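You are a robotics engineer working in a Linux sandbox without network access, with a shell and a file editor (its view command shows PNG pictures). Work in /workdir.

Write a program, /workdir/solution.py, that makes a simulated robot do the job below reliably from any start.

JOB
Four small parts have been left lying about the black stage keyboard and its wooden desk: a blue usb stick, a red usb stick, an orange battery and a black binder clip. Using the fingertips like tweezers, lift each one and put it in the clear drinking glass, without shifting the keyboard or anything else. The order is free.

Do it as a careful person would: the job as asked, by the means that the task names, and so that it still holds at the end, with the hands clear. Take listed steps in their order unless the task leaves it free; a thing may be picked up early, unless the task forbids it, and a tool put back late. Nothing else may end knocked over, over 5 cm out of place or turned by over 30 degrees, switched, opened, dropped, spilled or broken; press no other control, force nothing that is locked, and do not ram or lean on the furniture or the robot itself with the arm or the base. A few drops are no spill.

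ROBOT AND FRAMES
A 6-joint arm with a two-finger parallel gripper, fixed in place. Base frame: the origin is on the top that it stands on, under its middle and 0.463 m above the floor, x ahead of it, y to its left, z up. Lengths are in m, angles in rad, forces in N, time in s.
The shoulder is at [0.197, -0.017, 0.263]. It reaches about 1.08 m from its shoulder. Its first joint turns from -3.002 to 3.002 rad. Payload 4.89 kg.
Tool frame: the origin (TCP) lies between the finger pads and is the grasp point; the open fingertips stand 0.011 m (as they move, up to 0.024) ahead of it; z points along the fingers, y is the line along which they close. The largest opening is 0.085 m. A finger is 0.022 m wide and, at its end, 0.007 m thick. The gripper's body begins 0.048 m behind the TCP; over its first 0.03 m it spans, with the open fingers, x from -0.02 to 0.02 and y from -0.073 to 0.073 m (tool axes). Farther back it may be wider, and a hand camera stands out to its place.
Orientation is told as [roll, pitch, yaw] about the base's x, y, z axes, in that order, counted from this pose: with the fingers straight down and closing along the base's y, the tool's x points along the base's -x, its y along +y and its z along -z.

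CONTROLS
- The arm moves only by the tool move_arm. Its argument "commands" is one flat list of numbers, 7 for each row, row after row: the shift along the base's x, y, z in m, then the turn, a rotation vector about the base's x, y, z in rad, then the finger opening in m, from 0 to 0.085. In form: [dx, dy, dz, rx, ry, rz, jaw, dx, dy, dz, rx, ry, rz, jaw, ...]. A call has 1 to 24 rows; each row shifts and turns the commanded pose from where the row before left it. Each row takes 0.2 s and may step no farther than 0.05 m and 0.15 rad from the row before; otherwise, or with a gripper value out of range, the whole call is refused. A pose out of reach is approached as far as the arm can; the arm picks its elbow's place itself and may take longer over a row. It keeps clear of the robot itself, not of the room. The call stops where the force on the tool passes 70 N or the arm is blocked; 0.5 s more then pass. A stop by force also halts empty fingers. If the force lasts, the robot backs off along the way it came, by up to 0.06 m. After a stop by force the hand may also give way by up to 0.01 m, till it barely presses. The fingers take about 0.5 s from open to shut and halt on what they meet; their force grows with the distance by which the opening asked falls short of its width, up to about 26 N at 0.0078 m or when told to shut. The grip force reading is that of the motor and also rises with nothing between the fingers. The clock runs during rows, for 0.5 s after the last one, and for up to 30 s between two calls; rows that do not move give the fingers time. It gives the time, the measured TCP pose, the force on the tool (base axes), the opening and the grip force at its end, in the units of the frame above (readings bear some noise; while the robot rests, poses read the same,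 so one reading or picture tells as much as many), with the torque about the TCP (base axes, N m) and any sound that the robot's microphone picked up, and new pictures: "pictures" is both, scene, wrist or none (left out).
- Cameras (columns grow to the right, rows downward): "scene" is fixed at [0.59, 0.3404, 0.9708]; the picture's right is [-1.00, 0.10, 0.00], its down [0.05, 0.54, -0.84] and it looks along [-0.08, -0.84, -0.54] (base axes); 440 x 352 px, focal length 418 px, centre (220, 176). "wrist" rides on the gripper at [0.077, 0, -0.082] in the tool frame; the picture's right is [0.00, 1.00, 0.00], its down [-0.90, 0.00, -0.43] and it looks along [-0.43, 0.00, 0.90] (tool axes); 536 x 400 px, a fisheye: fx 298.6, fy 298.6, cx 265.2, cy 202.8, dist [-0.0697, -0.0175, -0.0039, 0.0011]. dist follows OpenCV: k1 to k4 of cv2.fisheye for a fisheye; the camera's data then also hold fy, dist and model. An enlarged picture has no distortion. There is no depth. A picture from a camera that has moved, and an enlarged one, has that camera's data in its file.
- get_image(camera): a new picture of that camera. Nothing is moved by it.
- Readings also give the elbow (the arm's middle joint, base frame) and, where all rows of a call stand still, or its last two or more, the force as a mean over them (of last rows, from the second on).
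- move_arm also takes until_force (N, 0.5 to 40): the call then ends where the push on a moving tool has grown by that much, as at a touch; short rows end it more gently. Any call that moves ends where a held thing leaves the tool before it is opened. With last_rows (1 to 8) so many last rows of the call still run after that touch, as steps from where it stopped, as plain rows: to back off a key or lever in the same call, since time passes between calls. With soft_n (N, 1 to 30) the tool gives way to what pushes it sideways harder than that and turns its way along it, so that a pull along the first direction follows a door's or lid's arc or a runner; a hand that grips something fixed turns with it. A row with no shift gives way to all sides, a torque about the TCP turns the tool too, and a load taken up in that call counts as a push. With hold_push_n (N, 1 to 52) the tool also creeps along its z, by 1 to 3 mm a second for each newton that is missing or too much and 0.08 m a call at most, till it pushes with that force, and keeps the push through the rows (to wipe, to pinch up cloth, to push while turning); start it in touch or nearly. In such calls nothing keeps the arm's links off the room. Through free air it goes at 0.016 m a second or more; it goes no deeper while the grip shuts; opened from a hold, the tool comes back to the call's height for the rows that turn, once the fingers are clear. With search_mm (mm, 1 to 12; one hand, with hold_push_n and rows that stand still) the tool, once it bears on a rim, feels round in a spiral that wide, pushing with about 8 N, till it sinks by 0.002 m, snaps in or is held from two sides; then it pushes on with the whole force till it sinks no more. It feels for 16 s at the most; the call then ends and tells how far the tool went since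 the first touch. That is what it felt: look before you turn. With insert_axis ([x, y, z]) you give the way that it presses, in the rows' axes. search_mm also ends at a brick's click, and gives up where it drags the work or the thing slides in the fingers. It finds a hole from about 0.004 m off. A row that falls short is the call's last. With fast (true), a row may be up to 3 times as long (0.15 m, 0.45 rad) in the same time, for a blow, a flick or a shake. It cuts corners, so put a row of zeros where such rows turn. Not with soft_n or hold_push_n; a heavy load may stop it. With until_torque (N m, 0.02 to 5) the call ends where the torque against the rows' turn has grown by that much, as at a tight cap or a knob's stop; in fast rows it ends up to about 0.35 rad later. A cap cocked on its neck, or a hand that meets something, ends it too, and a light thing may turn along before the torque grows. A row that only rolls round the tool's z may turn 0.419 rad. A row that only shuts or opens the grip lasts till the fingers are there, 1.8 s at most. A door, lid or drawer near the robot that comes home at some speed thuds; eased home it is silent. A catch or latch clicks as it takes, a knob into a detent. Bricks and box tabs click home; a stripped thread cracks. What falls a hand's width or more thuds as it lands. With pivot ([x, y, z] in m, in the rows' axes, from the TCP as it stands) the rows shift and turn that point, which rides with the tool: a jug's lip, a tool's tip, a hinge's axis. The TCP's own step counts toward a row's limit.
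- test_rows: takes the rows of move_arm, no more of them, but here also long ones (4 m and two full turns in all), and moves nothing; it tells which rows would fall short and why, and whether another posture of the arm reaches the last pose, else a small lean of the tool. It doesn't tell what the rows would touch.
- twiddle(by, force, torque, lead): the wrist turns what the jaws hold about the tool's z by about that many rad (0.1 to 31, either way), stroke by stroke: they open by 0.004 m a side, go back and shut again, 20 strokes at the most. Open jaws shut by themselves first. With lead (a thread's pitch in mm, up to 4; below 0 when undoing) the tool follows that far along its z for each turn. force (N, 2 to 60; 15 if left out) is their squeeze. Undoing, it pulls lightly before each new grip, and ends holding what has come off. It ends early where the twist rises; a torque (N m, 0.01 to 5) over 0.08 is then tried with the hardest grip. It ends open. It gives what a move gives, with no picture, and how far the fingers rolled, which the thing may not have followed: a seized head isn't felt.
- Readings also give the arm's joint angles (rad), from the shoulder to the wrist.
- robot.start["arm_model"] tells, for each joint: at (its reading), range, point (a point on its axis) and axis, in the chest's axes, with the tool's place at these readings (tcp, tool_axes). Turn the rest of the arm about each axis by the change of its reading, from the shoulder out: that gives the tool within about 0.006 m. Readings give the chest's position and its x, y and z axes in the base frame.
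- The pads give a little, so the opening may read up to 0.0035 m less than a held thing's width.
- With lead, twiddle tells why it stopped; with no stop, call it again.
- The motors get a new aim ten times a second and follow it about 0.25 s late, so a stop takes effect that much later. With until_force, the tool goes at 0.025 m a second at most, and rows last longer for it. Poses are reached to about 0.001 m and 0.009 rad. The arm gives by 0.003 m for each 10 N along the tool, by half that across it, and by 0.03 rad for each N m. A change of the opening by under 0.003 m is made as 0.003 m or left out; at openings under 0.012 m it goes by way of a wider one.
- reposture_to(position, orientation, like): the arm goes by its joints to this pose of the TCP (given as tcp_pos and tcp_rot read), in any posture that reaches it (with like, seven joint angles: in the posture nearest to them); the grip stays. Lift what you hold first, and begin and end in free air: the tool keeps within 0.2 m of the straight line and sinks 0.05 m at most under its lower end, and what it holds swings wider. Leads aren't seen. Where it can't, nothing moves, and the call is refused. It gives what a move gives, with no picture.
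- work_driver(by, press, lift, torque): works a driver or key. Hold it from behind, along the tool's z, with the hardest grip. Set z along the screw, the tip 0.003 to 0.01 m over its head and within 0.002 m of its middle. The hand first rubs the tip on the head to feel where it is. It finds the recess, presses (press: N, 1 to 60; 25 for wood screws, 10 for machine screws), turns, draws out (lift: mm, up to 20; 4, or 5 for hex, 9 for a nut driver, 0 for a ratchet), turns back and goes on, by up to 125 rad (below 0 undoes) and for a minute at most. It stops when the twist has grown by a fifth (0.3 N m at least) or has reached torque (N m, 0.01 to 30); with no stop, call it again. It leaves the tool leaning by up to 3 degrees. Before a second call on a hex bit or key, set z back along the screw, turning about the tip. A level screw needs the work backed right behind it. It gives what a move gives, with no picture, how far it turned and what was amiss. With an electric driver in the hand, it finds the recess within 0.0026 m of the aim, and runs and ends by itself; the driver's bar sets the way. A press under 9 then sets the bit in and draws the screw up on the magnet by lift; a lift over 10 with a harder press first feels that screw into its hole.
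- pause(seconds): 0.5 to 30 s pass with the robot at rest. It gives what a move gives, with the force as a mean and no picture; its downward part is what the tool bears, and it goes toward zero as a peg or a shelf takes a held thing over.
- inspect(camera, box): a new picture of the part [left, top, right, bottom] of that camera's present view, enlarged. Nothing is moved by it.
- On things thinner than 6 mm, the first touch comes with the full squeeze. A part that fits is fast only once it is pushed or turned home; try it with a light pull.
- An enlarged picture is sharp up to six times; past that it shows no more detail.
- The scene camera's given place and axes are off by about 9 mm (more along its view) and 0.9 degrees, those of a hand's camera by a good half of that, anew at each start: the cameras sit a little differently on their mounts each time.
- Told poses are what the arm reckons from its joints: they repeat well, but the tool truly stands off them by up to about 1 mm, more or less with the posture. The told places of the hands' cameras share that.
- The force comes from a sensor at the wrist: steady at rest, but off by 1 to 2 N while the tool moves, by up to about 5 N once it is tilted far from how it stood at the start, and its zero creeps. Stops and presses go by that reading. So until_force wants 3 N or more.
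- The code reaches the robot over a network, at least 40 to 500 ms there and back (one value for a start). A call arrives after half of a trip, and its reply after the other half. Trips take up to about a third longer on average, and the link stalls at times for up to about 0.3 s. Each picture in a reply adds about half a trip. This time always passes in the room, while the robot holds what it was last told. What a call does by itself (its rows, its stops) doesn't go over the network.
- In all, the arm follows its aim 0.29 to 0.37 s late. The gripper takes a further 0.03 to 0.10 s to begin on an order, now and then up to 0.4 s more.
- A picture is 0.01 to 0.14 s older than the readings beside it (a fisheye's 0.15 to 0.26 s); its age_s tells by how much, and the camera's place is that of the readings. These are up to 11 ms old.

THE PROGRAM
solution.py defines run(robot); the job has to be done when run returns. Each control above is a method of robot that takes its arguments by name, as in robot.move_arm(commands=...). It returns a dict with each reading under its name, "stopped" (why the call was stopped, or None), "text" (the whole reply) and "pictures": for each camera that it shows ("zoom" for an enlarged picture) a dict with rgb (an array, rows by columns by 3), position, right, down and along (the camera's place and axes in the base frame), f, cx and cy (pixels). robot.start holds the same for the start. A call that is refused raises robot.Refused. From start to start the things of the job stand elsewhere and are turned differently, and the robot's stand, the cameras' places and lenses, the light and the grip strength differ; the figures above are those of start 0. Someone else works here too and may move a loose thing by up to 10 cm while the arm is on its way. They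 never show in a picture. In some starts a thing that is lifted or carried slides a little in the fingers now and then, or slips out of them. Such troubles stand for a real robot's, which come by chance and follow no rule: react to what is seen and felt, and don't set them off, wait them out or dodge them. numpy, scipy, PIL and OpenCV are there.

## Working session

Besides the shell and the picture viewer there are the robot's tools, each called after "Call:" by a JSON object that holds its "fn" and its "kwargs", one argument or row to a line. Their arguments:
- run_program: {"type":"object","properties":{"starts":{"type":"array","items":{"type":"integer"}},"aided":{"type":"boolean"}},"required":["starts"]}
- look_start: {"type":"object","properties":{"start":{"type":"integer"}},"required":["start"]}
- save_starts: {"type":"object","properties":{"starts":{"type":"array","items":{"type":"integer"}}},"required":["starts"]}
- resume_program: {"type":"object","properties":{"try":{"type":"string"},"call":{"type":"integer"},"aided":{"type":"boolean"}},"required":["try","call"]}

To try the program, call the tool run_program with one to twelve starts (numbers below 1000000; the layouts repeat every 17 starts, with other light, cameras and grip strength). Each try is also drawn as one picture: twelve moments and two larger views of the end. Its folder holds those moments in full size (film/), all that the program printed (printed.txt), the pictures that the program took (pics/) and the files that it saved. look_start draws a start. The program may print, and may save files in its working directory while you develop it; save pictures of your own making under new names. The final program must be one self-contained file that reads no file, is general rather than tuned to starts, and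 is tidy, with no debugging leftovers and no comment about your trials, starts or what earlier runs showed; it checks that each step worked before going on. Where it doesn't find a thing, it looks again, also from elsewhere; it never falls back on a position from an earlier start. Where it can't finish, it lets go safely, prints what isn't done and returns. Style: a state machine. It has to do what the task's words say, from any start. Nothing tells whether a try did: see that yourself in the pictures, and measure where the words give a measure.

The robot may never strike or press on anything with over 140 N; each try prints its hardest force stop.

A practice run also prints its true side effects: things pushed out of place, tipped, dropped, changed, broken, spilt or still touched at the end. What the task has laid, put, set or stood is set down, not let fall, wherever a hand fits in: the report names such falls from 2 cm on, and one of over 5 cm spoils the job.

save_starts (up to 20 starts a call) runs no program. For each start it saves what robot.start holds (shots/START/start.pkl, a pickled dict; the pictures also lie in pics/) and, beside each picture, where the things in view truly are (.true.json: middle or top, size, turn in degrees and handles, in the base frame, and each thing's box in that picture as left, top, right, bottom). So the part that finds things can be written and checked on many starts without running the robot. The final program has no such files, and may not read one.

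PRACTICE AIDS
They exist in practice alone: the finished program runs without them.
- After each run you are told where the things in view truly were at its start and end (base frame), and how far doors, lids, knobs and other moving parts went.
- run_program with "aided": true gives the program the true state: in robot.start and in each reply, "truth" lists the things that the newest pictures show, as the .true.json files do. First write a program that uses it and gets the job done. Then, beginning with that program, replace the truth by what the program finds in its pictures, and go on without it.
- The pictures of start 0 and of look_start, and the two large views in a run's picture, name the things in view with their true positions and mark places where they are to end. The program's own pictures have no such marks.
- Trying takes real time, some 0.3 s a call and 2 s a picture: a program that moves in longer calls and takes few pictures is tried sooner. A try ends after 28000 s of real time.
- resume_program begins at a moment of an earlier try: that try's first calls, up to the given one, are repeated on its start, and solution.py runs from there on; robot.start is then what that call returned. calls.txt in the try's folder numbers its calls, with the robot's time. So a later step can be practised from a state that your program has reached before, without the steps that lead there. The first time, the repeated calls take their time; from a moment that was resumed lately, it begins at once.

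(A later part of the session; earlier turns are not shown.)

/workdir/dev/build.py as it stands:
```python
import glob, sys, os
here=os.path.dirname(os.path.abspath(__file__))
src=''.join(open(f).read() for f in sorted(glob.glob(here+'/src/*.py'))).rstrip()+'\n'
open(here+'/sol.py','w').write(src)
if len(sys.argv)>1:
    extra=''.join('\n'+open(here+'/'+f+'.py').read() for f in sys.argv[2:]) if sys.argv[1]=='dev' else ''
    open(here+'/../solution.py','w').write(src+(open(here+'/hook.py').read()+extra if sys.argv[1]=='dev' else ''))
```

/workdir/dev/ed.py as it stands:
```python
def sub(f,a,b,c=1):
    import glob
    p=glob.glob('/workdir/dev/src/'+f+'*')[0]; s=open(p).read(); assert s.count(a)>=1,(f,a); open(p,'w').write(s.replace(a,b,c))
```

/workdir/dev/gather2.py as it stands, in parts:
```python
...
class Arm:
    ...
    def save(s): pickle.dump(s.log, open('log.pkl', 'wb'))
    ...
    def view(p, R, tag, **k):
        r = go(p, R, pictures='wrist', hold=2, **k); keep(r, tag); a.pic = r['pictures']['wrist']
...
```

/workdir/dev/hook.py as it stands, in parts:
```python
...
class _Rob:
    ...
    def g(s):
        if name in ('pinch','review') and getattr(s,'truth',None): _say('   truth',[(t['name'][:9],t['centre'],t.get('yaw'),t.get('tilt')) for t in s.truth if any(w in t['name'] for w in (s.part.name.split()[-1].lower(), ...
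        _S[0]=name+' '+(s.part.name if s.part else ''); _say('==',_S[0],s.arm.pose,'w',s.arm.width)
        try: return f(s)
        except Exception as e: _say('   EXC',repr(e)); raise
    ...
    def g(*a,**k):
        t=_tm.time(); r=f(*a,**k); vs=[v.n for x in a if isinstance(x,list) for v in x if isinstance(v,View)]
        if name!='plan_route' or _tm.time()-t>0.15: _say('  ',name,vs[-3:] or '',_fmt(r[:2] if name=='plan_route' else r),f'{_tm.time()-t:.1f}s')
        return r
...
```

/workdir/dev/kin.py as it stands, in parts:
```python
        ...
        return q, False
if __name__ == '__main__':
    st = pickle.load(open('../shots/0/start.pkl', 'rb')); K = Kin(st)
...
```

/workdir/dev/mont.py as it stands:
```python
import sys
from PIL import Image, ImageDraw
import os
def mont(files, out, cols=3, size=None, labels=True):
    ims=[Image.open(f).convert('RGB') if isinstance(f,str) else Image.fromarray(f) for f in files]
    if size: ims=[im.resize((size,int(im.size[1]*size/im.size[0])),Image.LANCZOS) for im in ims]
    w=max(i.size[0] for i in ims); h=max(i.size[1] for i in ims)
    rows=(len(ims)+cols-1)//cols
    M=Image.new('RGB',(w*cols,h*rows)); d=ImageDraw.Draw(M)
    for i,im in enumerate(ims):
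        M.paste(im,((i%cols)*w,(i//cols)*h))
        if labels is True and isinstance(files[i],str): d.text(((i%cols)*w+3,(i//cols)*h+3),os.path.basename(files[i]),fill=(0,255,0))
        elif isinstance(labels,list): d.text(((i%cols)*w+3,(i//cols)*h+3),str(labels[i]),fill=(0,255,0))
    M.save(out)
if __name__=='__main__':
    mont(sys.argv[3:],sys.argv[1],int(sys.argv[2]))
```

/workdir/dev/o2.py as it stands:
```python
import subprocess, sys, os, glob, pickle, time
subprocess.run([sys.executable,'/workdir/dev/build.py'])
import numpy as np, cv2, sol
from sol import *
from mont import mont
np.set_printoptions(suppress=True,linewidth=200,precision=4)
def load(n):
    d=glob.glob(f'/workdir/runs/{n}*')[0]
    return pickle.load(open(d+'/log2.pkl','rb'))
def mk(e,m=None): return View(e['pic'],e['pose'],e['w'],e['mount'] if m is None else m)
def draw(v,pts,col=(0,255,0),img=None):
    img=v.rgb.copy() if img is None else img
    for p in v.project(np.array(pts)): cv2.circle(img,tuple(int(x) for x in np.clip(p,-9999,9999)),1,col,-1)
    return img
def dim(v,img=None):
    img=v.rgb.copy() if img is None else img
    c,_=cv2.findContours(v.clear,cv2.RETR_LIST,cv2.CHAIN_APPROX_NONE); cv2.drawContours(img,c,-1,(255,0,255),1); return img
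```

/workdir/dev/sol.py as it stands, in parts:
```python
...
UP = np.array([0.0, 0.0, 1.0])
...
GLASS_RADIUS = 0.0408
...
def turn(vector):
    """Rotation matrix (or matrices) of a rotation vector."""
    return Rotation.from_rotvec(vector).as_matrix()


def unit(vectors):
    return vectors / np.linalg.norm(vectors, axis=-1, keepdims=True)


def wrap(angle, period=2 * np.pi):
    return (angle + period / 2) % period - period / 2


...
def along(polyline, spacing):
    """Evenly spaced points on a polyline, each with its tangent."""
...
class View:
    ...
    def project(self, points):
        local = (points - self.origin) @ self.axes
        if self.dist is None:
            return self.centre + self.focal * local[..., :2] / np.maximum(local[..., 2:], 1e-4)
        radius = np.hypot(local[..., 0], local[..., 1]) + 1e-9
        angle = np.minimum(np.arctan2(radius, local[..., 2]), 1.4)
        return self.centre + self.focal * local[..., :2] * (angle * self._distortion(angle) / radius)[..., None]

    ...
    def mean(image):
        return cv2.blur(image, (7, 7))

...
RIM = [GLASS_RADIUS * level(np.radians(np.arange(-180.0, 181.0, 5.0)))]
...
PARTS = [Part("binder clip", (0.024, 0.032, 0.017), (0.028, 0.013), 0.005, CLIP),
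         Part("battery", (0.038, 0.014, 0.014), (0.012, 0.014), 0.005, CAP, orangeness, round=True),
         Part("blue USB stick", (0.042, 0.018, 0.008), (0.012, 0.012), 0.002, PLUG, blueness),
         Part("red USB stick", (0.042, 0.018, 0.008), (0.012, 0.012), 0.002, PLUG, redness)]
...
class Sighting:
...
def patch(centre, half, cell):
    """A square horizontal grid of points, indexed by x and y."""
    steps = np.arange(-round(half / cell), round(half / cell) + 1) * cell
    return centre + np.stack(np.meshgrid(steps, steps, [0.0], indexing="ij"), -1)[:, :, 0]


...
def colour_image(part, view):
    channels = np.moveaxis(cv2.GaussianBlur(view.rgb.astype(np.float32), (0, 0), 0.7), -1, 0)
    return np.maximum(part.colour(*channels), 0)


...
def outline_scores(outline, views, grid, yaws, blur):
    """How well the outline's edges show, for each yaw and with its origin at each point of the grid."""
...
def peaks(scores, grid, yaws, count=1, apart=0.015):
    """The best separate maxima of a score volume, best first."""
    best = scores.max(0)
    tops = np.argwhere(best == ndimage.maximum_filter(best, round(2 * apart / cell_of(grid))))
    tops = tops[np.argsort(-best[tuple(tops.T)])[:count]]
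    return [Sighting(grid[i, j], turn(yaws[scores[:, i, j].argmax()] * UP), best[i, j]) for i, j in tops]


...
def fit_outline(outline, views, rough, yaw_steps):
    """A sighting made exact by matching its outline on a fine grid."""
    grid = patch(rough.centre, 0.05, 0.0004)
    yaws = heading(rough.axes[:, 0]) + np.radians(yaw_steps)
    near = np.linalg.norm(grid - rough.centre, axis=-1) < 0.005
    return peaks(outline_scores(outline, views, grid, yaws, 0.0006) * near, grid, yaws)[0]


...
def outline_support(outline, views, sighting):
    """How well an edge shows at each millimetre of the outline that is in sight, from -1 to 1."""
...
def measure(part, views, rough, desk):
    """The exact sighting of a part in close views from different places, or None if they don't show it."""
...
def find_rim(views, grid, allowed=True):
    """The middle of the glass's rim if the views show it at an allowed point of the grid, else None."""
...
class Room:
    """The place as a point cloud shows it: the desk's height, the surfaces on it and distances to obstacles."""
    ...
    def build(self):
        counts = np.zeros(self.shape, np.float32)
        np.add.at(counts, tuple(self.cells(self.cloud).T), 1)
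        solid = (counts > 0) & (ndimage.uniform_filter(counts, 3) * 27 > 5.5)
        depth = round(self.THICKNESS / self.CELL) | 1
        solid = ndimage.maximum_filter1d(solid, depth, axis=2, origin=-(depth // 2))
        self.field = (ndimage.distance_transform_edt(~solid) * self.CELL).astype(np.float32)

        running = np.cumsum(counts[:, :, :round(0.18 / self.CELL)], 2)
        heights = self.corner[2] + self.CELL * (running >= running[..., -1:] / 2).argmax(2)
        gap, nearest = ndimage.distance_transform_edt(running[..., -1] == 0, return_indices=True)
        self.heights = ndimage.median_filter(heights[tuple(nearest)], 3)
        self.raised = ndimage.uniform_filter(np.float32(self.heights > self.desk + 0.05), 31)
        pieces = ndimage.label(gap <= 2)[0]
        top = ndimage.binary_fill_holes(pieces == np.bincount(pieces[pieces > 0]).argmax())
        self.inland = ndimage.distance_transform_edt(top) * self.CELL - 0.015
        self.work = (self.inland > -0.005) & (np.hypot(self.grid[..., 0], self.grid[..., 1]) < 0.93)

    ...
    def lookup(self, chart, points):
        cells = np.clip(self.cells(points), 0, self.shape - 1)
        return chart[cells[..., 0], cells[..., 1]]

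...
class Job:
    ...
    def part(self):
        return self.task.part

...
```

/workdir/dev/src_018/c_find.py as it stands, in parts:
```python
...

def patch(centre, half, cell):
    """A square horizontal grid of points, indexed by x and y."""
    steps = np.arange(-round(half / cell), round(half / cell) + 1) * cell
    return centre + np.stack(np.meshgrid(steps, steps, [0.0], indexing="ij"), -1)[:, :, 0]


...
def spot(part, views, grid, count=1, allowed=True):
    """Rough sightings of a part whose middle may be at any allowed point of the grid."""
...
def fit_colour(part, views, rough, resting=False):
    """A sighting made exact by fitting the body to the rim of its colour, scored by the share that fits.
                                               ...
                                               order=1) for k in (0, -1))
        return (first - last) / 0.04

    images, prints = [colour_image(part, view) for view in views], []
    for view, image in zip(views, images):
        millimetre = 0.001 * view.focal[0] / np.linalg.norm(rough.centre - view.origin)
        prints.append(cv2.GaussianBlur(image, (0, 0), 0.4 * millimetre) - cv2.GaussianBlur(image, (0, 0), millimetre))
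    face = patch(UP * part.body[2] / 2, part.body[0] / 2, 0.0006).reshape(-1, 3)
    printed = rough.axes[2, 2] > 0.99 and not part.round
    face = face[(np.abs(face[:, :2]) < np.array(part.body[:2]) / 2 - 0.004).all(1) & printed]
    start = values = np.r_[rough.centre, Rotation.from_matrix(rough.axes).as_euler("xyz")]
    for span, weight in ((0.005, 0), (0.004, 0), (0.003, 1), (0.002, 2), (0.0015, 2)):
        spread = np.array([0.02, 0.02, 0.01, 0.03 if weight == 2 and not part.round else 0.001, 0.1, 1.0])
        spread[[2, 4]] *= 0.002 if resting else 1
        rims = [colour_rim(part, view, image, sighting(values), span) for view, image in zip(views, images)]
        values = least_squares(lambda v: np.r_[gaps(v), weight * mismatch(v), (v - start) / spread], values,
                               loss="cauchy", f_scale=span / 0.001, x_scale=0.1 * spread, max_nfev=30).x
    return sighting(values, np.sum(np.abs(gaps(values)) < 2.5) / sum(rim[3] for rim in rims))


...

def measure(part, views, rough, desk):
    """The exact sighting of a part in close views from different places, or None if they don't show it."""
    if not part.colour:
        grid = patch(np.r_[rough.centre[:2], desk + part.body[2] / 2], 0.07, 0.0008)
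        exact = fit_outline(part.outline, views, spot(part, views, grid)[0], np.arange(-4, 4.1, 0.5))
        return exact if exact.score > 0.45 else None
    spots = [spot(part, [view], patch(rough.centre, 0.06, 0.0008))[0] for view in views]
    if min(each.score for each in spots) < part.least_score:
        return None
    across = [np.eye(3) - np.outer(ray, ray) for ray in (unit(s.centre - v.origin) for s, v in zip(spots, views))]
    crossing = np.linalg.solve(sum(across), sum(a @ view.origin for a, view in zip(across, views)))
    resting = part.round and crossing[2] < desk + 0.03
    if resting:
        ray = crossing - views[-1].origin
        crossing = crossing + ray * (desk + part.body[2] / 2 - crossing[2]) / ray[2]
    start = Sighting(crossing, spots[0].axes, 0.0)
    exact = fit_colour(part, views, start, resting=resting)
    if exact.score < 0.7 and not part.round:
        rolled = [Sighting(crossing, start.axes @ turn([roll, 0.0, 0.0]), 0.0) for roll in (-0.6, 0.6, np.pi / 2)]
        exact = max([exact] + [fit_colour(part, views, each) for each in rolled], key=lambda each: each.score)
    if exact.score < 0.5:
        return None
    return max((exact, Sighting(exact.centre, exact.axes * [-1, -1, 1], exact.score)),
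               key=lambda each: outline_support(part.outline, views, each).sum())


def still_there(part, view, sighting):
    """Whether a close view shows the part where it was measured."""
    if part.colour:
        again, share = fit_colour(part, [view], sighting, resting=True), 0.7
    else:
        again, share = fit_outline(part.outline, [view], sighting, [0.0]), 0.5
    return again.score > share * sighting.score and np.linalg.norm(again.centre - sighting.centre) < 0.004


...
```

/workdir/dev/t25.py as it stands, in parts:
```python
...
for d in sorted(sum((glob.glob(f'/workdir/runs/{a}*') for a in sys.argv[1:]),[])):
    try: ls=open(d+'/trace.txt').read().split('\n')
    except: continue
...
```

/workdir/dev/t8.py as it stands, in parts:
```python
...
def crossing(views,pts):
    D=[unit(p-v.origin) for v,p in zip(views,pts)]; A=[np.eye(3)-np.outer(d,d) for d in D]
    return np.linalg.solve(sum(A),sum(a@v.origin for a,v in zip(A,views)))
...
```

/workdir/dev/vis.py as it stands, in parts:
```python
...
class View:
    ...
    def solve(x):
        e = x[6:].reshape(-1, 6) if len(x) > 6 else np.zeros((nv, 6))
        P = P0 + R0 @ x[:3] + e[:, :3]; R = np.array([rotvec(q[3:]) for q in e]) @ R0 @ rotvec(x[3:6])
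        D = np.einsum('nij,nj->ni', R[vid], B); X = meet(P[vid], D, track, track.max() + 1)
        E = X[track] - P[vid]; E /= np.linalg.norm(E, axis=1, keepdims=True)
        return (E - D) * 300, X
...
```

View /workdir/pics/a.png

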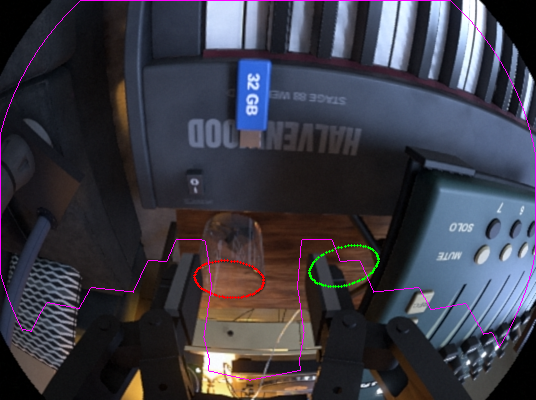

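```bash
cd /workdir/dev; cat > t27.py <<'E'
from o2 import *
import re
from multiprocessing import Pool
def one(d):
    D=pickle.load(open(d+'/log2.pkl','rb')); tr=open(d+'/trace.txt').read()
    f=re.findall(r'find_rim \[(\d+)\] (\[[^\]]+\]|None)',tr)
    ps=np.array([[float(x) for x in p[1:-1].split()] for n,p in f if p!='None']); true=np.median(ps,0)
    room=Room(D['cloud']); out=[]
    for n,p in f[:40]:
        v=mk(D['log'][int(n)])
        grid=patch(true,0.165,0.0015); ok=(room.lookup(room.inland,grid)>0.005)&(room.lookup(room.raised,grid)<0.5)
        for rough in peaks(outline_scores(RIM,[v],grid,[0.0],0.0015)*ok,grid,[0.0],5,0.005):
            e=fit_outline(RIM,[v],rough,[0.0]); s=outline_support(RIM,[v],e)
            if len(s)<60: continue
            out.append((int(d.split('start')[1]),int(n),np.linalg.norm((e.centre-true)[:2]),len(s)/288,np.percentile(s,22),np.percentile(s,10),np.median(s),unit(v.origin-e.centre)[2],np.linalg.norm(v.origin-e.centre)))
    return out
if __name__=='__main__':
    ds=[d for d in sorted(glob.glob('/workdir/runs/01[59]*')) if d[-2:] not in('24','26','31','25','42')]
    with Pool(2) as P: R=np.array(sum(P.map(one,ds),[]))
    np.save('/tmp/rim.npy',R)
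E
time python t27.py; cat > t28.py <<'E'
import numpy as np; np.set_printoptions(suppress=True,precision=3,linewidth=200)
R=np.load('/tmp/rim.npy'); T=R[R[:,2]<0.006]; F=R[R[:,2]>=0.006]
print(len(T),len(F)); print('false, best p22'); print(F[np.argsort(-F[:,4]*(F[:,3]>0.4))[:22]])
for lo,hi in ((0.2,.4),(.4,.6),(.6,.75),(.75,.9),(.9,1.1)):
    t=T[(T[:,3]>=lo)&(T[:,3]<hi)]; f=F[(F[:,3]>=lo)&(F[:,3]<hi)]; print(lo,len(t),np.percentile(t[:,4],[0,2,10,50]),'steep',np.percentile(t[:,7],[0,10,50]),'false max',f[:,4].max())
E
python t28.py
```

```text
260 1583
false, best p22
[[40.    31.     0.112  0.438  0.387  0.089  0.541  0.528  0.241]
 [32.    27.     0.102  0.427  0.27  -0.002  0.488  0.528  0.247]
 [29.    41.     0.086  0.66   0.191  0.055  0.621  0.364  0.484]
 [33.    39.     0.144  0.469  0.16   0.064  0.291  0.536  0.351]
 [44.    42.     0.107  0.556  0.127 -0.021  0.54   0.356  0.471]
 [28.    43.     0.083  0.5    0.126  0.027  0.529  0.352  0.461]
 [32.    17.     0.081  0.438  0.124  0.039  0.373  0.569  0.226]
 [44.    28.     0.162  0.708  0.109 -0.165  0.367  0.709  0.206]
 [45.    40.     0.169  0.493  0.108  0.023  0.395  0.653  0.229]
 [44.    19.     0.081  0.486  0.106  0.011  0.288  0.535  0.231]
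 [41.    20.     0.086  0.448  0.096  0.002  0.372  0.49   0.257]
 [41.    31.     0.081  0.431  0.095 -0.017  0.326  0.512  0.273]
 [32.    27.     0.111  0.465  0.092  0.019  0.319  0.559  0.234]
 [29.    25.     0.143  0.576  0.083 -0.067  0.242  0.602  0.218]
 [44.    20.     0.065  0.597  0.081 -0.093  0.331  0.66   0.188]
 [30.    50.     0.14   0.587  0.078 -0.067  0.437  0.362  0.486]
 [45.    34.     0.076  0.465  0.078 -0.01   0.404  0.417  0.304]
 [27.    41.     0.101  0.552  0.074  0.002  0.459  0.356  0.477]
 [35.    42.     0.092  0.604  0.073  0.014  0.563  0.36   0.488]
 [33.    49.     0.12   0.427  0.072  0.026  0.169  0.53   0.329]
 [36.    43.     0.158  0.649  0.066 -0.068  0.586  0.367  0.481]
 [43.    40.     0.008  0.708  0.066 -0.128  0.423  0.428  0.458]]
0.2 8 [0.117 0.147 0.27  0.573] steep [0.363 0.366 0.584] false max 0.527868030711149
0.4 26 [-0.018 -0.005  0.033  0.246] steep [0.434 0.451 0.564] false max 0.38657918238656297
0.6 95 [-0.004  0.001  0.071  0.387] steep [0.414 0.522 0.851] false max 0.19111387011114053
0.75 13 [-0.042 -0.02   0.051  0.334] steep [0.419 0.49  0.784] false max 0.06406221520742535
0.9 118 [-0.009  0.011  0.136  0.502] steep [0.385 0.655 0.985] false max 0.03815752155500677
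real	1m6.941s
user	1m59.474s
sys	0m4.796s
```

```bash
cd /workdir/dev; python - <<'E'
from ed import sub
sub('c','''def find_rim(views, grid, allowed=True):
    """The middle of the glass's rim if the views show it at an allowed point of the grid, else None."""
''','''def find_rim(views, grid, allowed, known):
    """The middle of the glass's rim, or None. Away from its known place, most of the rim has to be in sight."""
''')
sub('c','''        if len(support) > 900 * np.pi * GLASS_RADIUS and np.percentile(support, 22) > weak_side:
''','''        unmoved = known is not None and np.linalg.norm(exact.centre - known) < 0.01
        if len(support) > (0.4 if unmoved else 0.75) * len(along(RIM[0], 0.001)[0]) and np.percentile(support, 22) > weak_side:
''')
sub('e','rim = find_rim(views, grid, on_desk)','rim = find_rim(views, grid, on_desk, room.glass)')
E
cat > t29.py <<'E'
# test set for measure(): aided logs
import glob,re,pickle,numpy as np
out=[]
for d in sorted(glob.glob('/workdir/runs/018*')+glob.glob('/workdir/runs/02*')):
    try: D=pickle.load(open(d+'/log2.pkl','rb'))
    except: continue
    L=D['log']; tr=open(d+'/trace.txt').read(); seen=set()
    for a,b,res in re.findall(r'measure \[(\d+), (\d+)\] (.*) [\d.]+s',tr):
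        a,b=int(a),int(b); e=L[b]; name=e['tag'][4:]
        if not e['truth'] or 'clip' in name: continue
        c=np.array(e['pic']['position']); ax=np.array(e['pic']['along'])
        ts=[t for t in e['truth'] if name.split()[-1] in t['name']]; g=[t for t in e['truth'] if 'glass' in t['name']]
        ts=[t for t in ts if (np.array(t['centre'])-c)@ax/np.linalg.norm(np.array(t['centre'])-c)>0.97 and t['centre'][2]>0.29]
        if not ts: continue
        t=max(ts,key=lambda t:(np.array(t['centre'])-c)@ax/np.linalg.norm(np.array(t['centre'])-c))
        if g and np.hypot(*(np.array(t['centre'])-g[0]['centre'])[:2])<0.034: continue
        key=(name,tuple(np.round(t['centre'],2)),tuple(np.round(e['pose'],1)))
        if key in seen: continue
        seen.add(key); out.append(dict(run=d[-11:],n=(a,b),name=name,views=[L[a],L[b]],true=t,desk=D['desk'],glass=g[0]['centre'] if g else None,res=res))
pickle.dump(out,open('/tmp/meas.pkl','wb')); print(len(out)); print(out[0]['true'])
E
python t29.py
cat > t30.py <<'E'
from o2 import *
from multiprocessing import Pool
S=pickle.load(open('/tmp/meas.pkl','rb'))
def one(k):
    s=S[k]; part=[p for p in PARTS if p.name==s['name']][0]; t=s['true']; c=np.array(t['centre'])
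    rough=Sighting(c+np.random.default_rng(k).normal(0,0.003,3),np.eye(3),0); t0=time.time()
    r=measure(part,[mk(e) for e in s['views']],rough,s['desk']); dt=time.time()-t0
    head=f"{k} {s['run']} {s['n']} {s['name'][:4]} z{c[2]} tilt{t.get('tilt')} g{np.hypot(*(c-s['glass'])[:2]) if s['glass'] else 0:.3f}"
    if r is None: return True,head+' None',dt
    e=(r.centre-c)@np.c_[r.axes[:,:2],UP]*1000; ang=np.degrees(Rotation.from_matrix(r.axes).as_euler('xyz'))
    dy=np.degrees(wrap(np.radians(ang[2]-t['yaw']+90),np.pi))
    rollerr=np.degrees(wrap(np.radians(ang[0]),np.pi/2))
    bad=abs(e[1])>2 or abs(e[2])>1.6 or abs(e[0])>3 or abs(dy)>6 or abs(rollerr)>6 or r.score<0.7
    return bad,head+f" err{e.round(1)} rp{ang[:2].round(0)} dyaw {dy:.0f} s{r.score:.2f}",dt
if __name__=='__main__':
    with Pool(2) as P: R=P.map(one,range(len(S)))
    for b,l,dt in R:
        if b: print(l)
    print(sum(r[0] for r in R),'of',len(R),np.mean([r[2] for r in R]))
E
python t30.py
```

```text
102
{'name': 'rechargeable battery', 'centre': [0.438, -0.721, 0.309], 'size': [0.05, 0.014, 0.014], 'yaw': 135.0, 'tilt': 0, 'foot_top_z': [0.302, 0.316]}
0 018_start24 (69, 71) batt z0.309 tilt0 g0.254 err[-5.2 -0.3 -0.7] rp[0. 0.] dyaw -90 s0.90
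1 018_start24 (79, 81) batt z0.309 tilt93 g0.173 err[-6.3 -0.5 -0.7] rp[0. 0.] dyaw -90 s0.91
2 018_start24 (89, 91) batt z0.309 tilt9 g0.111 err[-5.9 -0.5 -0.7] rp[-0.  0.] dyaw 90 s1.00
3 018_start24 (99, 101) batt z0.309 tilt22 g0.109 err[-5.1 -0.1 -0.7] rp[-0.  0.] dyaw 90 s0.91
6 018_start24 (129, 131) blue z0.306 tilt90 g0.060 None
11 018_start24 (201, 203) blue z0.306 tilt90 g0.060 err[-1.2  0.8 -0. ] rp[-30.   5.] dyaw 1 s0.92
13 018_start24 (209, 211) blue z0.306 tilt90 g0.060 err[-1.7 -0.3  1.5] rp[-30.   5.] dyaw 1 s0.91
16 018_start24 (251, 253) blue z0.306 tilt90 g0.060 err[ 0.4 -1.  -0.7] rp[-1. 24.] dyaw -1 s0.65
17 018_start24 (257, 259) red  z0.401 tilt90 g0.288 err[-3.3 -0.7 14.4] rp[-1.  8.] dyaw 0 s0.72
18 018_start24 (261, 263) red  z0.401 tilt90 g0.288 err[ 0.2  3.1 14. ] rp[1. 4.] dyaw -2 s0.83
19 018_start24 (265, 267) red  z0.401 tilt90 g0.288 err[1.  1.4 6.2] rp[13. -5.] dyaw -1 s0.70
20 018_start24 (273, 275) red  z0.401 tilt90 g0.288 err[1.  1.5 7.1] rp[11. -3.] dyaw -1 s0.77
23 018_start24 (309, 311) blue z0.306 tilt90 g0.060 err[-1.5  0.3  0.5] rp[-31.   7.] dyaw 1 s0.92
26 018_start24 (323, 325) blue z0.306 tilt90 g0.079 err[ 1.1 -4.9 -8.6] rp[40. 30.] dyaw 4 s0.77
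27 018_start24 (327, 329) blue z0.306 tilt90 g0.079 err[-0.4  4.6 -5.4] rp[-110.   17.] dyaw 8 s0.73
29 018_start24 (339, 341) blue z0.306 tilt90 g0.079 err[ -0.4   5.6 -12.5] rp[-17.  28.] dyaw 3 s0.68
31 018_start24 (347, 349) blue z0.306 tilt90 g0.079 err[ 1.7  0.3 -7.3] rp[ 3. 37.] dyaw 5 s0.72
32 018_start24 (355, 357) blue z0.306 tilt90 g0.079 err[  6.3  -8.4 -15.7] rp[48. 47.] dyaw 16 s0.74
33 018_start24 (359, 361) blue z0.306 tilt90 g0.079 err[0.4 0.6 1.3] rp[ 9. -0.] dyaw 1 s0.93
34 018_start24 (363, 365) blue z0.306 tilt90 g0.079 err[ 0.3 -5.4 -7.3] rp[55. 22.] dyaw 6 s0.78
38 018_start24 (387, 389) red  z0.425 tilt90 g0.212 err[-0.6  1.2 -2.1] rp[-5. -0.] dyaw 0 s1.00
42 018_start24 (439, 441) blue z0.306 tilt90 g0.079 err[-0.9  4.1 -7.7] rp[-16.  18.] dyaw 3 s0.71
43 018_start24 (451, 453) blue z0.306 tilt90 g0.079 err[-1.5 -0.4  0.3] rp[ 7. -2.] dyaw 2 s0.96
44 018_start24 (455, 457) blue z0.306 tilt90 g0.079 err[ 2.5 -6.1 -9.9] rp[50. 36.] dyaw 10 s0.75
45 018_start26 (68, 70) batt z0.309 tilt0 g0.152 err[-5.4  1.2  0.4] rp[-0.  0.] dyaw -90 s0.92
46 018_start26 (78, 80) batt z0.309 tilt2 g0.081 err[-5.   1.9  0.4] rp[0. 0.] dyaw 90 s0.91
48 018_start26 (96, 98) blue z0.311 tilt90 g0.219 err[-8.8 12.1 -8.4] rp[-34. -49.] dyaw 41 s0.87
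49 018_start26 (104, 106) blue z0.311 tilt90 g0.219 err[ 0.1 -1.9  1.8] rp[-66. -38.] dyaw 74 s0.62
50 018_start26 (108, 110) blue z0.311 tilt90 g0.219 err[ 0.4  1.  -1.1] rp[-85.  -2.] dyaw 89 s0.71
51 018_start26 (112, 114) blue z0.311 tilt90 g0.219 err[-3.3  4.2 -3.2] rp[-36. -59.] dyaw 38 s0.88
52 018_start26 (120, 122) blue z0.311 tilt90 g0.219 err[ 11.  -12.2 -11.9] rp[27. 66.] dyaw 30 s0.82
53 018_start26 (124, 126) red  z0.401 tilt90 g0.496 err[0.6 0.8 2.1] rp[ 0. -0.] dyaw 0 s0.99
56 018_start26 (154, 156) red  z0.306 tilt90 g0.098 err[0.6 0.9 1.9] rp[0. 3.] dyaw 0 s1.00
57 018_start26 (216, 218) blue z0.311 tilt90 g0.219 err[-0.1  0.  -0.2] rp[-85.   3.] dyaw -87 s0.88
58 018_start26 (220, 222) blue z0.311 tilt90 g0.219 err[-0.1 -1.5  1.5] rp[-49. -48.] dyaw 55 s0.82
59 018_start26 (228, 230) blue z0.311 tilt90 g0.219 err[ 0.9  0.5 -0.4] rp[-84.   1.] dyaw -88 s0.83
60 018_start26 (240, 242) blue z0.311 tilt90 g0.219 err[-0.3 -0.1  0.1] rp[-84.   3.] dyaw -87 s0.82
61 018_start26 (244, 246) blue z0.311 tilt90 g0.219 err[-0.6 -0.3  0.3] rp[-86.   4.] dyaw -87 s0.83
63 018_start26 (258, 260) blue z0.306 tilt90 g0.142 err[ 0.2  0.  -3.8] rp[ 1. -9.] dyaw 2 s0.97
64 018_start26 (262, 264) blue z0.306 tilt90 g0.142 err[-0.4  0.5 -2. ] rp[ 1. -8.] dyaw 0 s1.00
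65 018_start28 (42, 44) batt z0.309 tilt0 g0.225 err[-5.8  0.1  0.2] rp[0. 0.] dyaw -90 s0.92
66 018_start28 (52, 54) batt z0.309 tilt57 g0.148 err[-5.7  0.4  0.2] rp[ 0. -0.] dyaw -90 s1.00
67 018_start28 (62, 64) batt z0.309 tilt103 g0.110 err[-6.7  0.5  0.2] rp[-0. -0.] dyaw 90 s1.00
68 018_start28 (72, 74) batt z0.309 tilt102 g0.075 err[-6.8  0.6  0.2] rp[ 0. -0.] dyaw -90 s1.00
69 018_start28 (84, 86) blue z0.419 tilt97 g0.295 err[-1.1 -0.3  1.9] rp[-0. -6.] dyaw -0 s0.99
70 018_start28 (92, 94) red  z0.401 tilt90 g0.437 err[-1.2  0.9  2.2] rp[ 1. -0.] dyaw 0 s0.97
72 018_start31 (43, 45) batt z0.309 tilt0 g0.220 err[-5.9 -0.4 -0.1] rp[0. 0.] dyaw -90 s0.89
73 018_start31 (53, 55) batt z0.309 tilt10 g0.088 err[-5.1  0.3 -0.1] rp[-0. -0.] dyaw 90 s0.90
74 018_start31 (63, 65) batt z0.309 tilt7 g0.058 err[-5.1  0.9 -0. ] rp[-0.  0.] dyaw -89 s0.96
75 018_start31 (67, 69) batt z0.309 tilt7 g0.058 err[-5.2  1.1 -0.1] rp[-0. -0.] dyaw -89 s0.97
76 018_start31 (77, 79) batt z0.309 tilt22 g0.068 err[-4.7  0.6 -0.1] rp[-0. -0.] dyaw -90 s0.99
84 018_start32 (41, 43) batt z0.309 tilt0 g0.268 err[-6.2  0.5  0. ] rp[0. 0.] dyaw -90 s0.91
85 018_start32 (52, 54) batt z0.309 tilt143 g0.088 err[-6.   0.4  0. ] rp[-0.  0.] dyaw 89 s0.91
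86 018_start32 (62, 64) batt z0.309 tilt73 g0.182 err[-5.5  1.2  0. ] rp[-0. -0.] dyaw 90 s0.91
87 018_start32 (72, 74) batt z0.309 tilt123 g0.088 err[-5.2  0.7  0. ] rp[-0. -0.] dyaw 90 s0.91
90 018_start32 (186, 188) red  z0.306 tilt90 g0.087 err[-0.4 -0.1 -0.7] rp[37. -3.] dyaw -1 s0.56
91 018_start32 (194, 196) red  z0.306 tilt90 g0.087 err[  1.    8.9 -14.7] rp[-21.  21.] dyaw 0 s0.60
92 018_start32 (262, 264) red  z0.306 tilt90 g0.087 err[1.  0.1 1.6] rp[-1.  0.] dyaw 0 s0.98
94 018_start32 (270, 272) red  z0.306 tilt90 g0.086 err[1.2 1.4 1.9] rp[ 0. -6.] dyaw 0 s1.00
95 018_start33 (52, 54) batt z0.309 tilt0 g0.229 err[-4.8  0.1 -0.4] rp[0. 0.] dyaw -90 s0.91
96 018_start33 (62, 64) batt z0.309 tilt144 g0.089 err[-4.8 -0.4 -0.4] rp[-0. -0.] dyaw 89 s1.00
61 of 102 0.5751269074047313
```

```bash
cd /workdir/dev; python - <<'E'
from ed import sub
s=open('t30.py').read()
s=s.replace("    rollerr=","    if part.round: e[0]+=5.7\n    if part.round or abs(c[2]-.311)<.001: dy=np.degrees(wrap(np.radians(dy+90),np.pi))\n    rollerr=").replace("abs(e[2])>1.6","abs(e[2])>2.3")
open('t30.py','w').write(s)
a=open('src/c_find.py').read()
i=a.index("    resting = part.round and crossing[2] < desk + 0.03"); j=a.index("    if exact.score < 0.5:\n        return None")
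sub('c',a[i:j],'''    exact = None
    if crossing[2] < desk + 0.03:
        ray = crossing - views[-1].origin
        for subset in (views, views[-1:], views[:1]):       # the glass's wall may distort one of the views
            fits = [fit_colour(part, subset, Sighting(crossing + ray * (desk + height / 2 - crossing[2]) / ray[2],
                                                      spots[-1].axes @ turn([roll, 0.0, 0.0]), 0.0), resting=True)
                    for roll, height in ((0.0, part.body[2]), (np.pi / 2, part.body[1]))[:2 - part.round]]
            exact = max(fits, key=lambda each: each.score)
            if exact.score > 0.65:
                break
    if exact is None or exact.score < 0.65:
        exact = fit_colour(part, views, Sighting(crossing, spots[0].axes, 0.0))
        if exact.score < 0.7 and not part.round:
            rolled = [Sighting(crossing, spots[0].axes @ turn([roll, 0.0, 0.0]), 0.0) for roll in (-0.6, 0.6, np.pi / 2)]
            exact = max([exact] + [fit_colour(part, views, each) for each in rolled], key=lambda each: each.score)
''')
sub('c',"printed = rough.axes[2, 2] > 0.99 and not part.round","printed = rough.axes[2, 2] > 0.99 and not part.round and not resting")
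sub('c','''        spread = np.array([0.02, 0.02, 0.01, 0.03 if weight == 2 and not part.round else 0.001, 0.1, 1.0])
        spread[[2, 4]] *= 0.002 if resting else 1
''','''        spread = np.array([0.02, 0.02, 0.01, 0.03 if weight == 2 and not part.round else 0.001, 0.1, 1.0])
        spread[2:5] *= 0.002 if resting else 1
''')
E
python t30.py
```

```text
6 018_start24 (129, 131) blue z0.306 tilt90 g0.060 None
11 018_start24 (201, 203) blue z0.306 tilt90 g0.060 err[-0.8  0.2 -0.7] rp[0. 0.] dyaw -0 s0.67
13 018_start24 (209, 211) blue z0.306 tilt90 g0.060 err[-0.7  0.1 -0.7] rp[0. 0.] dyaw -0 s0.67
16 018_start24 (251, 253) blue z0.306 tilt90 g0.060 err[-0.5 -1.  -0.7] rp[-0. -0.] dyaw -0 s0.66
17 018_start24 (257, 259) red  z0.401 tilt90 g0.288 err[-3.3 -0.7 14.4] rp[-1.  8.] dyaw 0 s0.72
18 018_start24 (261, 263) red  z0.401 tilt90 g0.288 err[ 0.2  3.1 14. ] rp[1. 4.] dyaw -2 s0.83
19 018_start24 (265, 267) red  z0.401 tilt90 g0.288 err[1.  1.4 6.2] rp[13. -5.] dyaw -1 s0.70
20 018_start24 (273, 275) red  z0.401 tilt90 g0.288 err[1.  1.5 7.1] rp[11. -3.] dyaw -1 s0.77
23 018_start24 (309, 311) blue z0.306 tilt90 g0.060 err[-1.5  0.3  0.5] rp[-31.   7.] dyaw 1 s0.92
27 018_start24 (327, 329) blue z0.306 tilt90 g0.079 err[-1.4 -0.7 -0.7] rp[-0. -0.] dyaw 0 s0.68
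34 018_start24 (363, 365) blue z0.306 tilt90 g0.079 err[ 0.3 -5.4 -7.3] rp[55. 22.] dyaw 6 s0.78
42 018_start24 (439, 441) blue z0.306 tilt90 g0.079 err[-1.1 -0.5 -0.7] rp[ 0. -0.] dyaw 0 s0.65
48 018_start26 (96, 98) blue z0.311 tilt90 g0.219 err[-8.8 12.1 -8.4] rp[-34. -49.] dyaw -49 s0.87
49 018_start26 (104, 106) blue z0.311 tilt90 g0.219 err[ 0.1 -1.9  1.8] rp[-66. -38.] dyaw -16 s0.62
50 018_start26 (108, 110) blue z0.311 tilt90 g0.219 err[ 0.3 -0.4  0.4] rp[-90.   0.] dyaw 1 s0.66
51 018_start26 (112, 114) blue z0.311 tilt90 g0.219 err[-3.3  4.2 -3.2] rp[-36. -59.] dyaw -52 s0.88
52 018_start26 (120, 122) blue z0.311 tilt90 g0.219 err[ 11.  -12.2 -11.9] rp[27. 66.] dyaw -60 s0.82
57 018_start26 (216, 218) blue z0.311 tilt90 g0.219 err[ 0.1 -0.4  0.4] rp[-90.   0.] dyaw 0 s0.69
58 018_start26 (220, 222) blue z0.311 tilt90 g0.219 err[-0.1 -1.5  1.5] rp[-49. -48.] dyaw -35 s0.82
60 018_start26 (240, 242) blue z0.311 tilt90 g0.219 err[-0.3 -0.4  0.4] rp[-90.   0.] dyaw 0 s0.65
61 018_start26 (244, 246) blue z0.311 tilt90 g0.219 err[-0.3 -0.4  0.4] rp[-90.   0.] dyaw 0 s0.68
21 of 102 0.593230686935724
```

```bash
cd /workdir/dev; cat > t31.py <<'E'
from o2 import *
S=pickle.load(open('/tmp/meas.pkl','rb')); ims=[]
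for k in (6,23,34,48,49,17):
    s=S[k]; part=[p for p in PARTS if p.name==s['name']][0]; t=s['true']; c=np.array(t['centre']); edge=abs(c[2]-.311)<.001
    si=Sighting(c,turn(np.radians(t['yaw']-90*(not edge))*UP)@turn([np.pi/2*edge,0,0]),0)
    vs=[mk(e) for e in s['views']]
    print(k,[round(fit_colour(part,x,si,True).score,2) for x in (vs,vs[:1],vs[1:])])
    row=[]
    for v in vs:
        p=v.project(c).astype(int); r=int(0.035*v.focal[0]/np.linalg.norm(c-v.origin))
        im=np.clip(255*(v.rgb/255.)**0.6,0,255).astype(np.uint8)
        ch=np.moveaxis(cv2.GaussianBlur(v.rgb.astype(np.float32),(0,0),0.7),-1,0); col=np.clip(128+400*part.colour(*ch),0,255).astype(np.uint8)[...,None].repeat(3,2)
        for x in (im,col): row.append(cv2.resize(cv2.getRectSubPix(x,(2*r,2*r),tuple(map(float,p))),(170,170)))
    ims.append(np.hstack(row))
cv2.imwrite('/workdir/pics/a.png',np.hstack([np.vstack(ims[:3]),np.vstack(ims[3:])])[...,::-1])
E
python t31.py
```

```text
6 [np.float64(0.49), np.float64(0.51), np.float64(0.5)]
23 [np.float64(0.55), np.float64(0.6), np.float64(0.57)]
34 [np.float64(0.58), np.float64(0.52), np.float64(0.61)]
48 [np.float64(0.61), np.float64(0.65), np.float64(0.6)]
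49 [np.float64(0.6), np.float64(0.6), np.float64(0.59)]
17 [np.float64(0.91), np.float64(0.86), np.float64(0.89)]
```

View /workdir/pics/a.png

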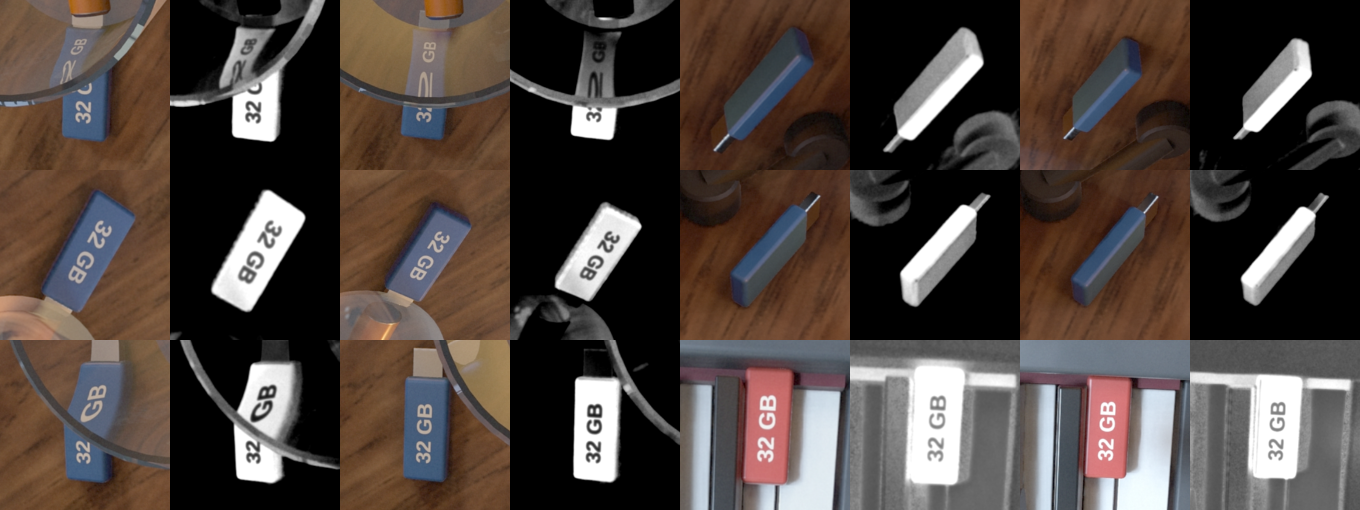

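```bash
cd /workdir/dev; python - <<'E'
from ed import sub
sub('c','''def colour_image(part, view):
    channels = np.moveaxis(cv2.GaussianBlur(view.rgb.astype(np.float32), (0, 0), 0.7), -1, 0)
    return np.maximum(part.colour(*channels), 0)''','''def colour_image(part, view, least=0.0):
    channels = np.moveaxis(cv2.GaussianBlur(view.rgb.astype(np.float32), (0, 0), 0.7), -1, 0)
    return np.maximum(part.colour(*channels), least)''')
sub('c',"images, prints = [colour_image(part, view) for view in views], []","images, prints = [colour_image(part, view, -0.25) for view in views], []")
sub('c','''            if exact.score > 0.65:
                break
    if exact is None or exact.score < 0.65:''','''            if exact.score > 0.65:
                break
    if exact is None or exact.score < 0.65:''')
E
python t31.py; python t30.py
```

```text
6 [np.float64(0.67), np.float64(0.79), np.float64(0.71)]
23 [np.float64(0.98), np.float64(0.99), np.float64(0.99)]
34 [np.float64(0.74), np.float64(0.57), np.float64(0.9)]
48 [np.float64(1.0), np.float64(1.0), np.float64(0.99)]
49 [np.float64(1.0), np.float64(1.0), np.float64(1.0)]
17 [np.float64(0.9), np.float64(0.89), np.float64(0.89)]
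6 018_start24 (129, 131) blue z0.306 tilt90 g0.060 None
16 018_start24 (251, 253) blue z0.306 tilt90 g0.060 err[-0.7 -1.  -0.7] rp[-0. -0.] dyaw -0 s0.68
17 018_start24 (257, 259) red  z0.401 tilt90 g0.288 err[-3.4 -0.8 14.5] rp[-1.  8.] dyaw 0 s0.71
18 018_start24 (261, 263) red  z0.401 tilt90 g0.288 err[-0.2 -1.8  9.5] rp[-2.  9.] dyaw 1 s0.77
19 018_start24 (265, 267) red  z0.401 tilt90 g0.288 err[0.9 1.4 6.4] rp[13. -5.] dyaw -1 s0.71
20 018_start24 (273, 275) red  z0.401 tilt90 g0.288 err[0.9 1.5 7.4] rp[11. -2.] dyaw -1 s0.74
38 018_start24 (387, 389) red  z0.425 tilt90 g0.212 err[-0.5  1.2 -2.1] rp[-7. -0.] dyaw 0 s1.00
44 018_start24 (455, 457) blue z0.306 tilt90 g0.079 err[-1.5 -0.2 -0.7] rp[-0. -0.] dyaw 0 s0.68
59 018_start26 (228, 230) blue z0.311 tilt90 g0.219 err[ 5.5 -6.9 -5.8] rp[-19.  47.] dyaw -61 s0.71
9 of 102 0.4883752617181516
```

```bash
cd /workdir/dev; python - <<'E'
from ed import sub
a=open('src/c_find.py').read()
i=a.index("def measure(part"); j=a.index("def still_there")
sub('c',a[i:j],'''def fit_on_desk(part, views, spots, desk):
    """The fit of a part that lies on the desk, flat or on edge, or None. The glass may distort one of the views."""
    attitudes = [(0.0, part.body[2])] + [(np.pi / 2, part.body[1])] * (not part.round)
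    for numbers in ([0, 1], [1], [0]):
        origin, rough = views[numbers[-1]].origin, spots[numbers[-1]]
        ray = (rough.centre - origin) / (rough.centre - origin)[2]
        starts = [Sighting(origin + ray * (desk + height / 2 - origin[2]), rough.axes @ turn([roll, 0.0, 0.0]), 0.0)
                  for roll, height in attitudes]
        best = best_of(fit_colour(part, [views[k] for k in numbers], start, resting=True) for start in starts)
        if best.score > 0.7:
            return best
    return None


def measure(part, views, rough, desk):
    """The exact sighting of a part in two close views from different places, or None if they don't show it."""
    if not part.colour:
        grid = patch(np.r_[rough.centre[:2], desk + part.body[2] / 2], 0.07, 0.0008)
        exact = fit_outline(part.outline, views, spot(part, views, grid)[0], np.arange(-4, 4.1, 0.5))
        return exact if exact.score > 0.45 else None
    spots = [spot(part, [view], patch(rough.centre, 0.06, 0.0008))[0] for view in views]
    if best_of(spots).score < part.least_score:
        return None
    across = [np.eye(3) - np.outer(ray, ray) for ray in (unit(s.centre - v.origin) for s, v in zip(spots, views))]
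    crossing = np.linalg.solve(sum(across), sum(a @ view.origin for a, view in zip(across, views)))
    exact = fit_on_desk(part, views, spots, desk) if min(crossing[2], rough.centre[2]) < desk + 0.03 else None
    exact = exact or fit_colour(part, views, Sighting(crossing, spots[0].axes, 0.0))
    if exact.score < 0.7 and not part.round:
        rolled = [Sighting(crossing, spots[0].axes @ turn([roll, 0.0, 0.0]), 0.0) for roll in (-0.6, 0.6, np.pi / 2)]
        exact = best_of([exact] + [fit_colour(part, views, each) for each in rolled])
    if exact.score < 0.5 or exact.centre[2] < desk:
        return None
    return max((exact, Sighting(exact.centre, exact.axes * [-1, -1, 1], exact.score)),
               key=lambda each: outline_support(part.outline, views, each).sum())


''')
sub('c','''def patch(centre''','''def best_of(sightings):
    return max(sightings, key=lambda each: each.score)


def patch(centre''')
E
python t30.py
```

```text
6 018_start24 (129, 131) blue z0.306 tilt90 g0.060 None
16 018_start24 (251, 253) blue z0.306 tilt90 g0.060 err[ 0.3 -0.8 -0.9] rp[-6. 24.] dyaw -0 s0.68
17 018_start24 (257, 259) red  z0.401 tilt90 g0.288 err[-3.4 -0.8 14.5] rp[-1.  8.] dyaw 0 s0.71
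18 018_start24 (261, 263) red  z0.401 tilt90 g0.288 err[-0.2 -1.8  9.5] rp[-2.  9.] dyaw 1 s0.77
19 018_start24 (265, 267) red  z0.401 tilt90 g0.288 err[0.9 1.4 6.4] rp[13. -5.] dyaw -1 s0.71
20 018_start24 (273, 275) red  z0.401 tilt90 g0.288 err[0.9 1.5 7.4] rp[11. -2.] dyaw -1 s0.74
38 018_start24 (387, 389) red  z0.425 tilt90 g0.212 err[-0.5  1.2 -2.1] rp[-7. -0.] dyaw 0 s1.00
7 of 102 0.5621145309186449
```

```bash
cd /workdir/dev; python - <<'E'
from ed import sub
sub('d','''        depth = round(self.THICKNESS / self.CELL) | 1
''','''        solid[:, :, :self.cells(self.middle + 0.012 * UP)[2]] = False
        depth = round(self.THICKNESS / self.CELL) | 1
''')
sub('d','''    def distance(self, points):
        cells = np.moveaxis((points - self.corner) / self.CELL, -1, 0)
        return ndimage.map_coordinates(self.field, cells, order=1, mode="constant", cval=0.1)
''','''    def clutter_distance(self, points):
        """Distance to what stands on the desk, other than the glass and the parts."""
        cells = np.moveaxis((points - self.corner) / self.CELL, -1, 0)
        return ndimage.map_coordinates(self.field, cells, order=1, mode="constant", cval=0.1)

    def distance(self, points):
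        return np.minimum(self.clutter_distance(points), points[..., 2] - self.desk - 0.003)
''')
E
cat > t32.py <<'E'
from o2 import *
ims=[]
for run in sys.argv[1:]:
    D=load(run); room=Room(D['cloud']); 
    u,v=np.meshgrid(np.arange(-.32,.26,.0015),np.arange(.95,.52,-.0015)); P=np.stack([(u+v)/2**.5,(u-v)/2**.5,0*u+room.desk+0.005],-1)
    d=room.clutter_distance(P); im=np.zeros(u.shape+(3,),np.uint8); im[...,1]=np.clip(d/0.03*160,0,160)*room.lookup(room.work,P); im[d<0.002]=(255,0,0)
    ims.append(im)
mont(ims,'/workdir/pics/a.png',3,labels=sys.argv[1:])
E
python t32.py 019_start46 019_start41 019_start38 019_start35 018_start32 018_start26 019_start37 019_start43 019_start44
```

```text
(no output)
```

View /workdir/pics/a.png

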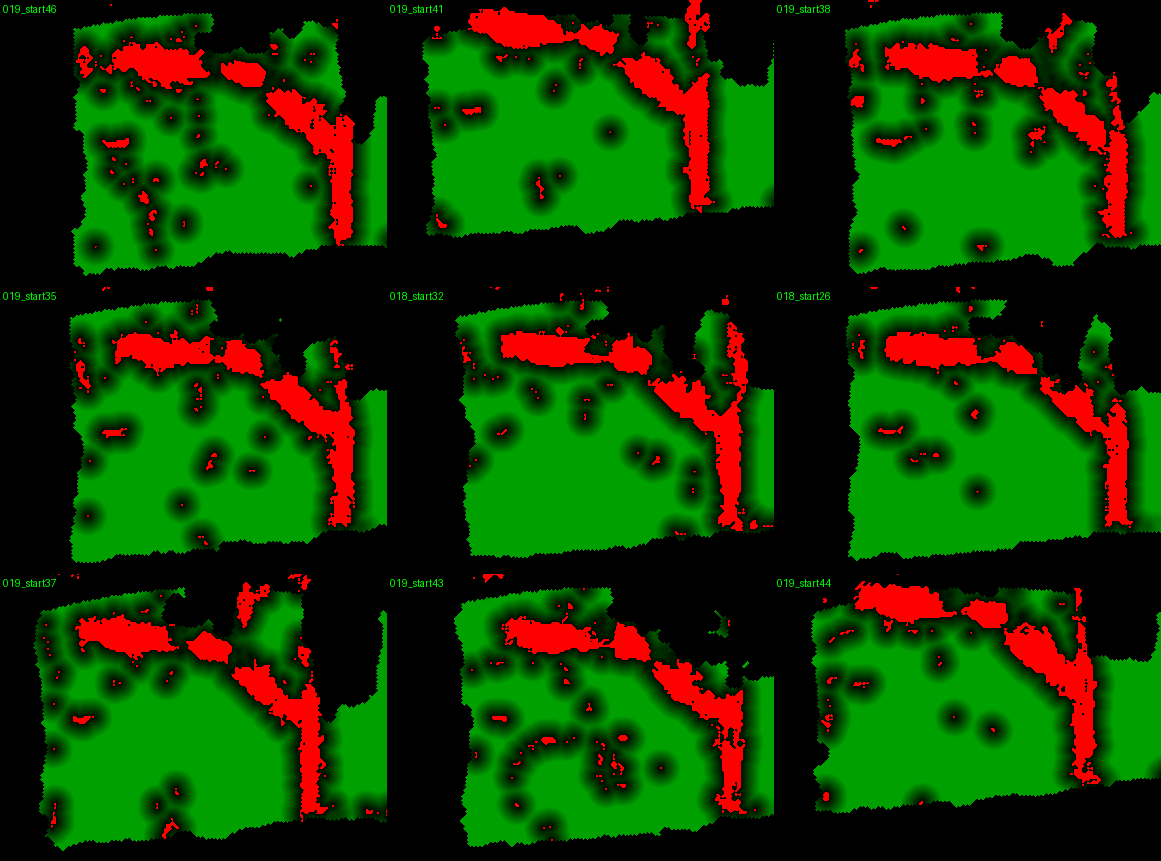

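```bash
cd /workdir/dev; python - <<'E'
from ed import sub
sub('d','''        solid = (counts > 0) & (ndimage.uniform_filter(counts, 3) * 27 > 5.5)
        solid[:, :, :self.cells(self.middle + 0.012 * UP)[2]] = False
''','''        height = self.corner[2] + self.CELL * np.arange(self.shape[2]) - self.desk
        above = counts * (height > 0.01)
        solid = (above > 0) & (ndimage.uniform_filter(above, 3) * 27 > 5.5)
        pieces = ndimage.label(solid, np.ones((3, 3, 3)))[0]
        solid &= (height > 0.04) | (np.bincount(pieces.ravel())[pieces] > 60)       # low specks are noise
''')
E
python t32.py 019_start46 019_start41 019_start38 019_start35 018_start32 018_start26 019_start37 019_start43 019_start44
```

```text
(no output)
```

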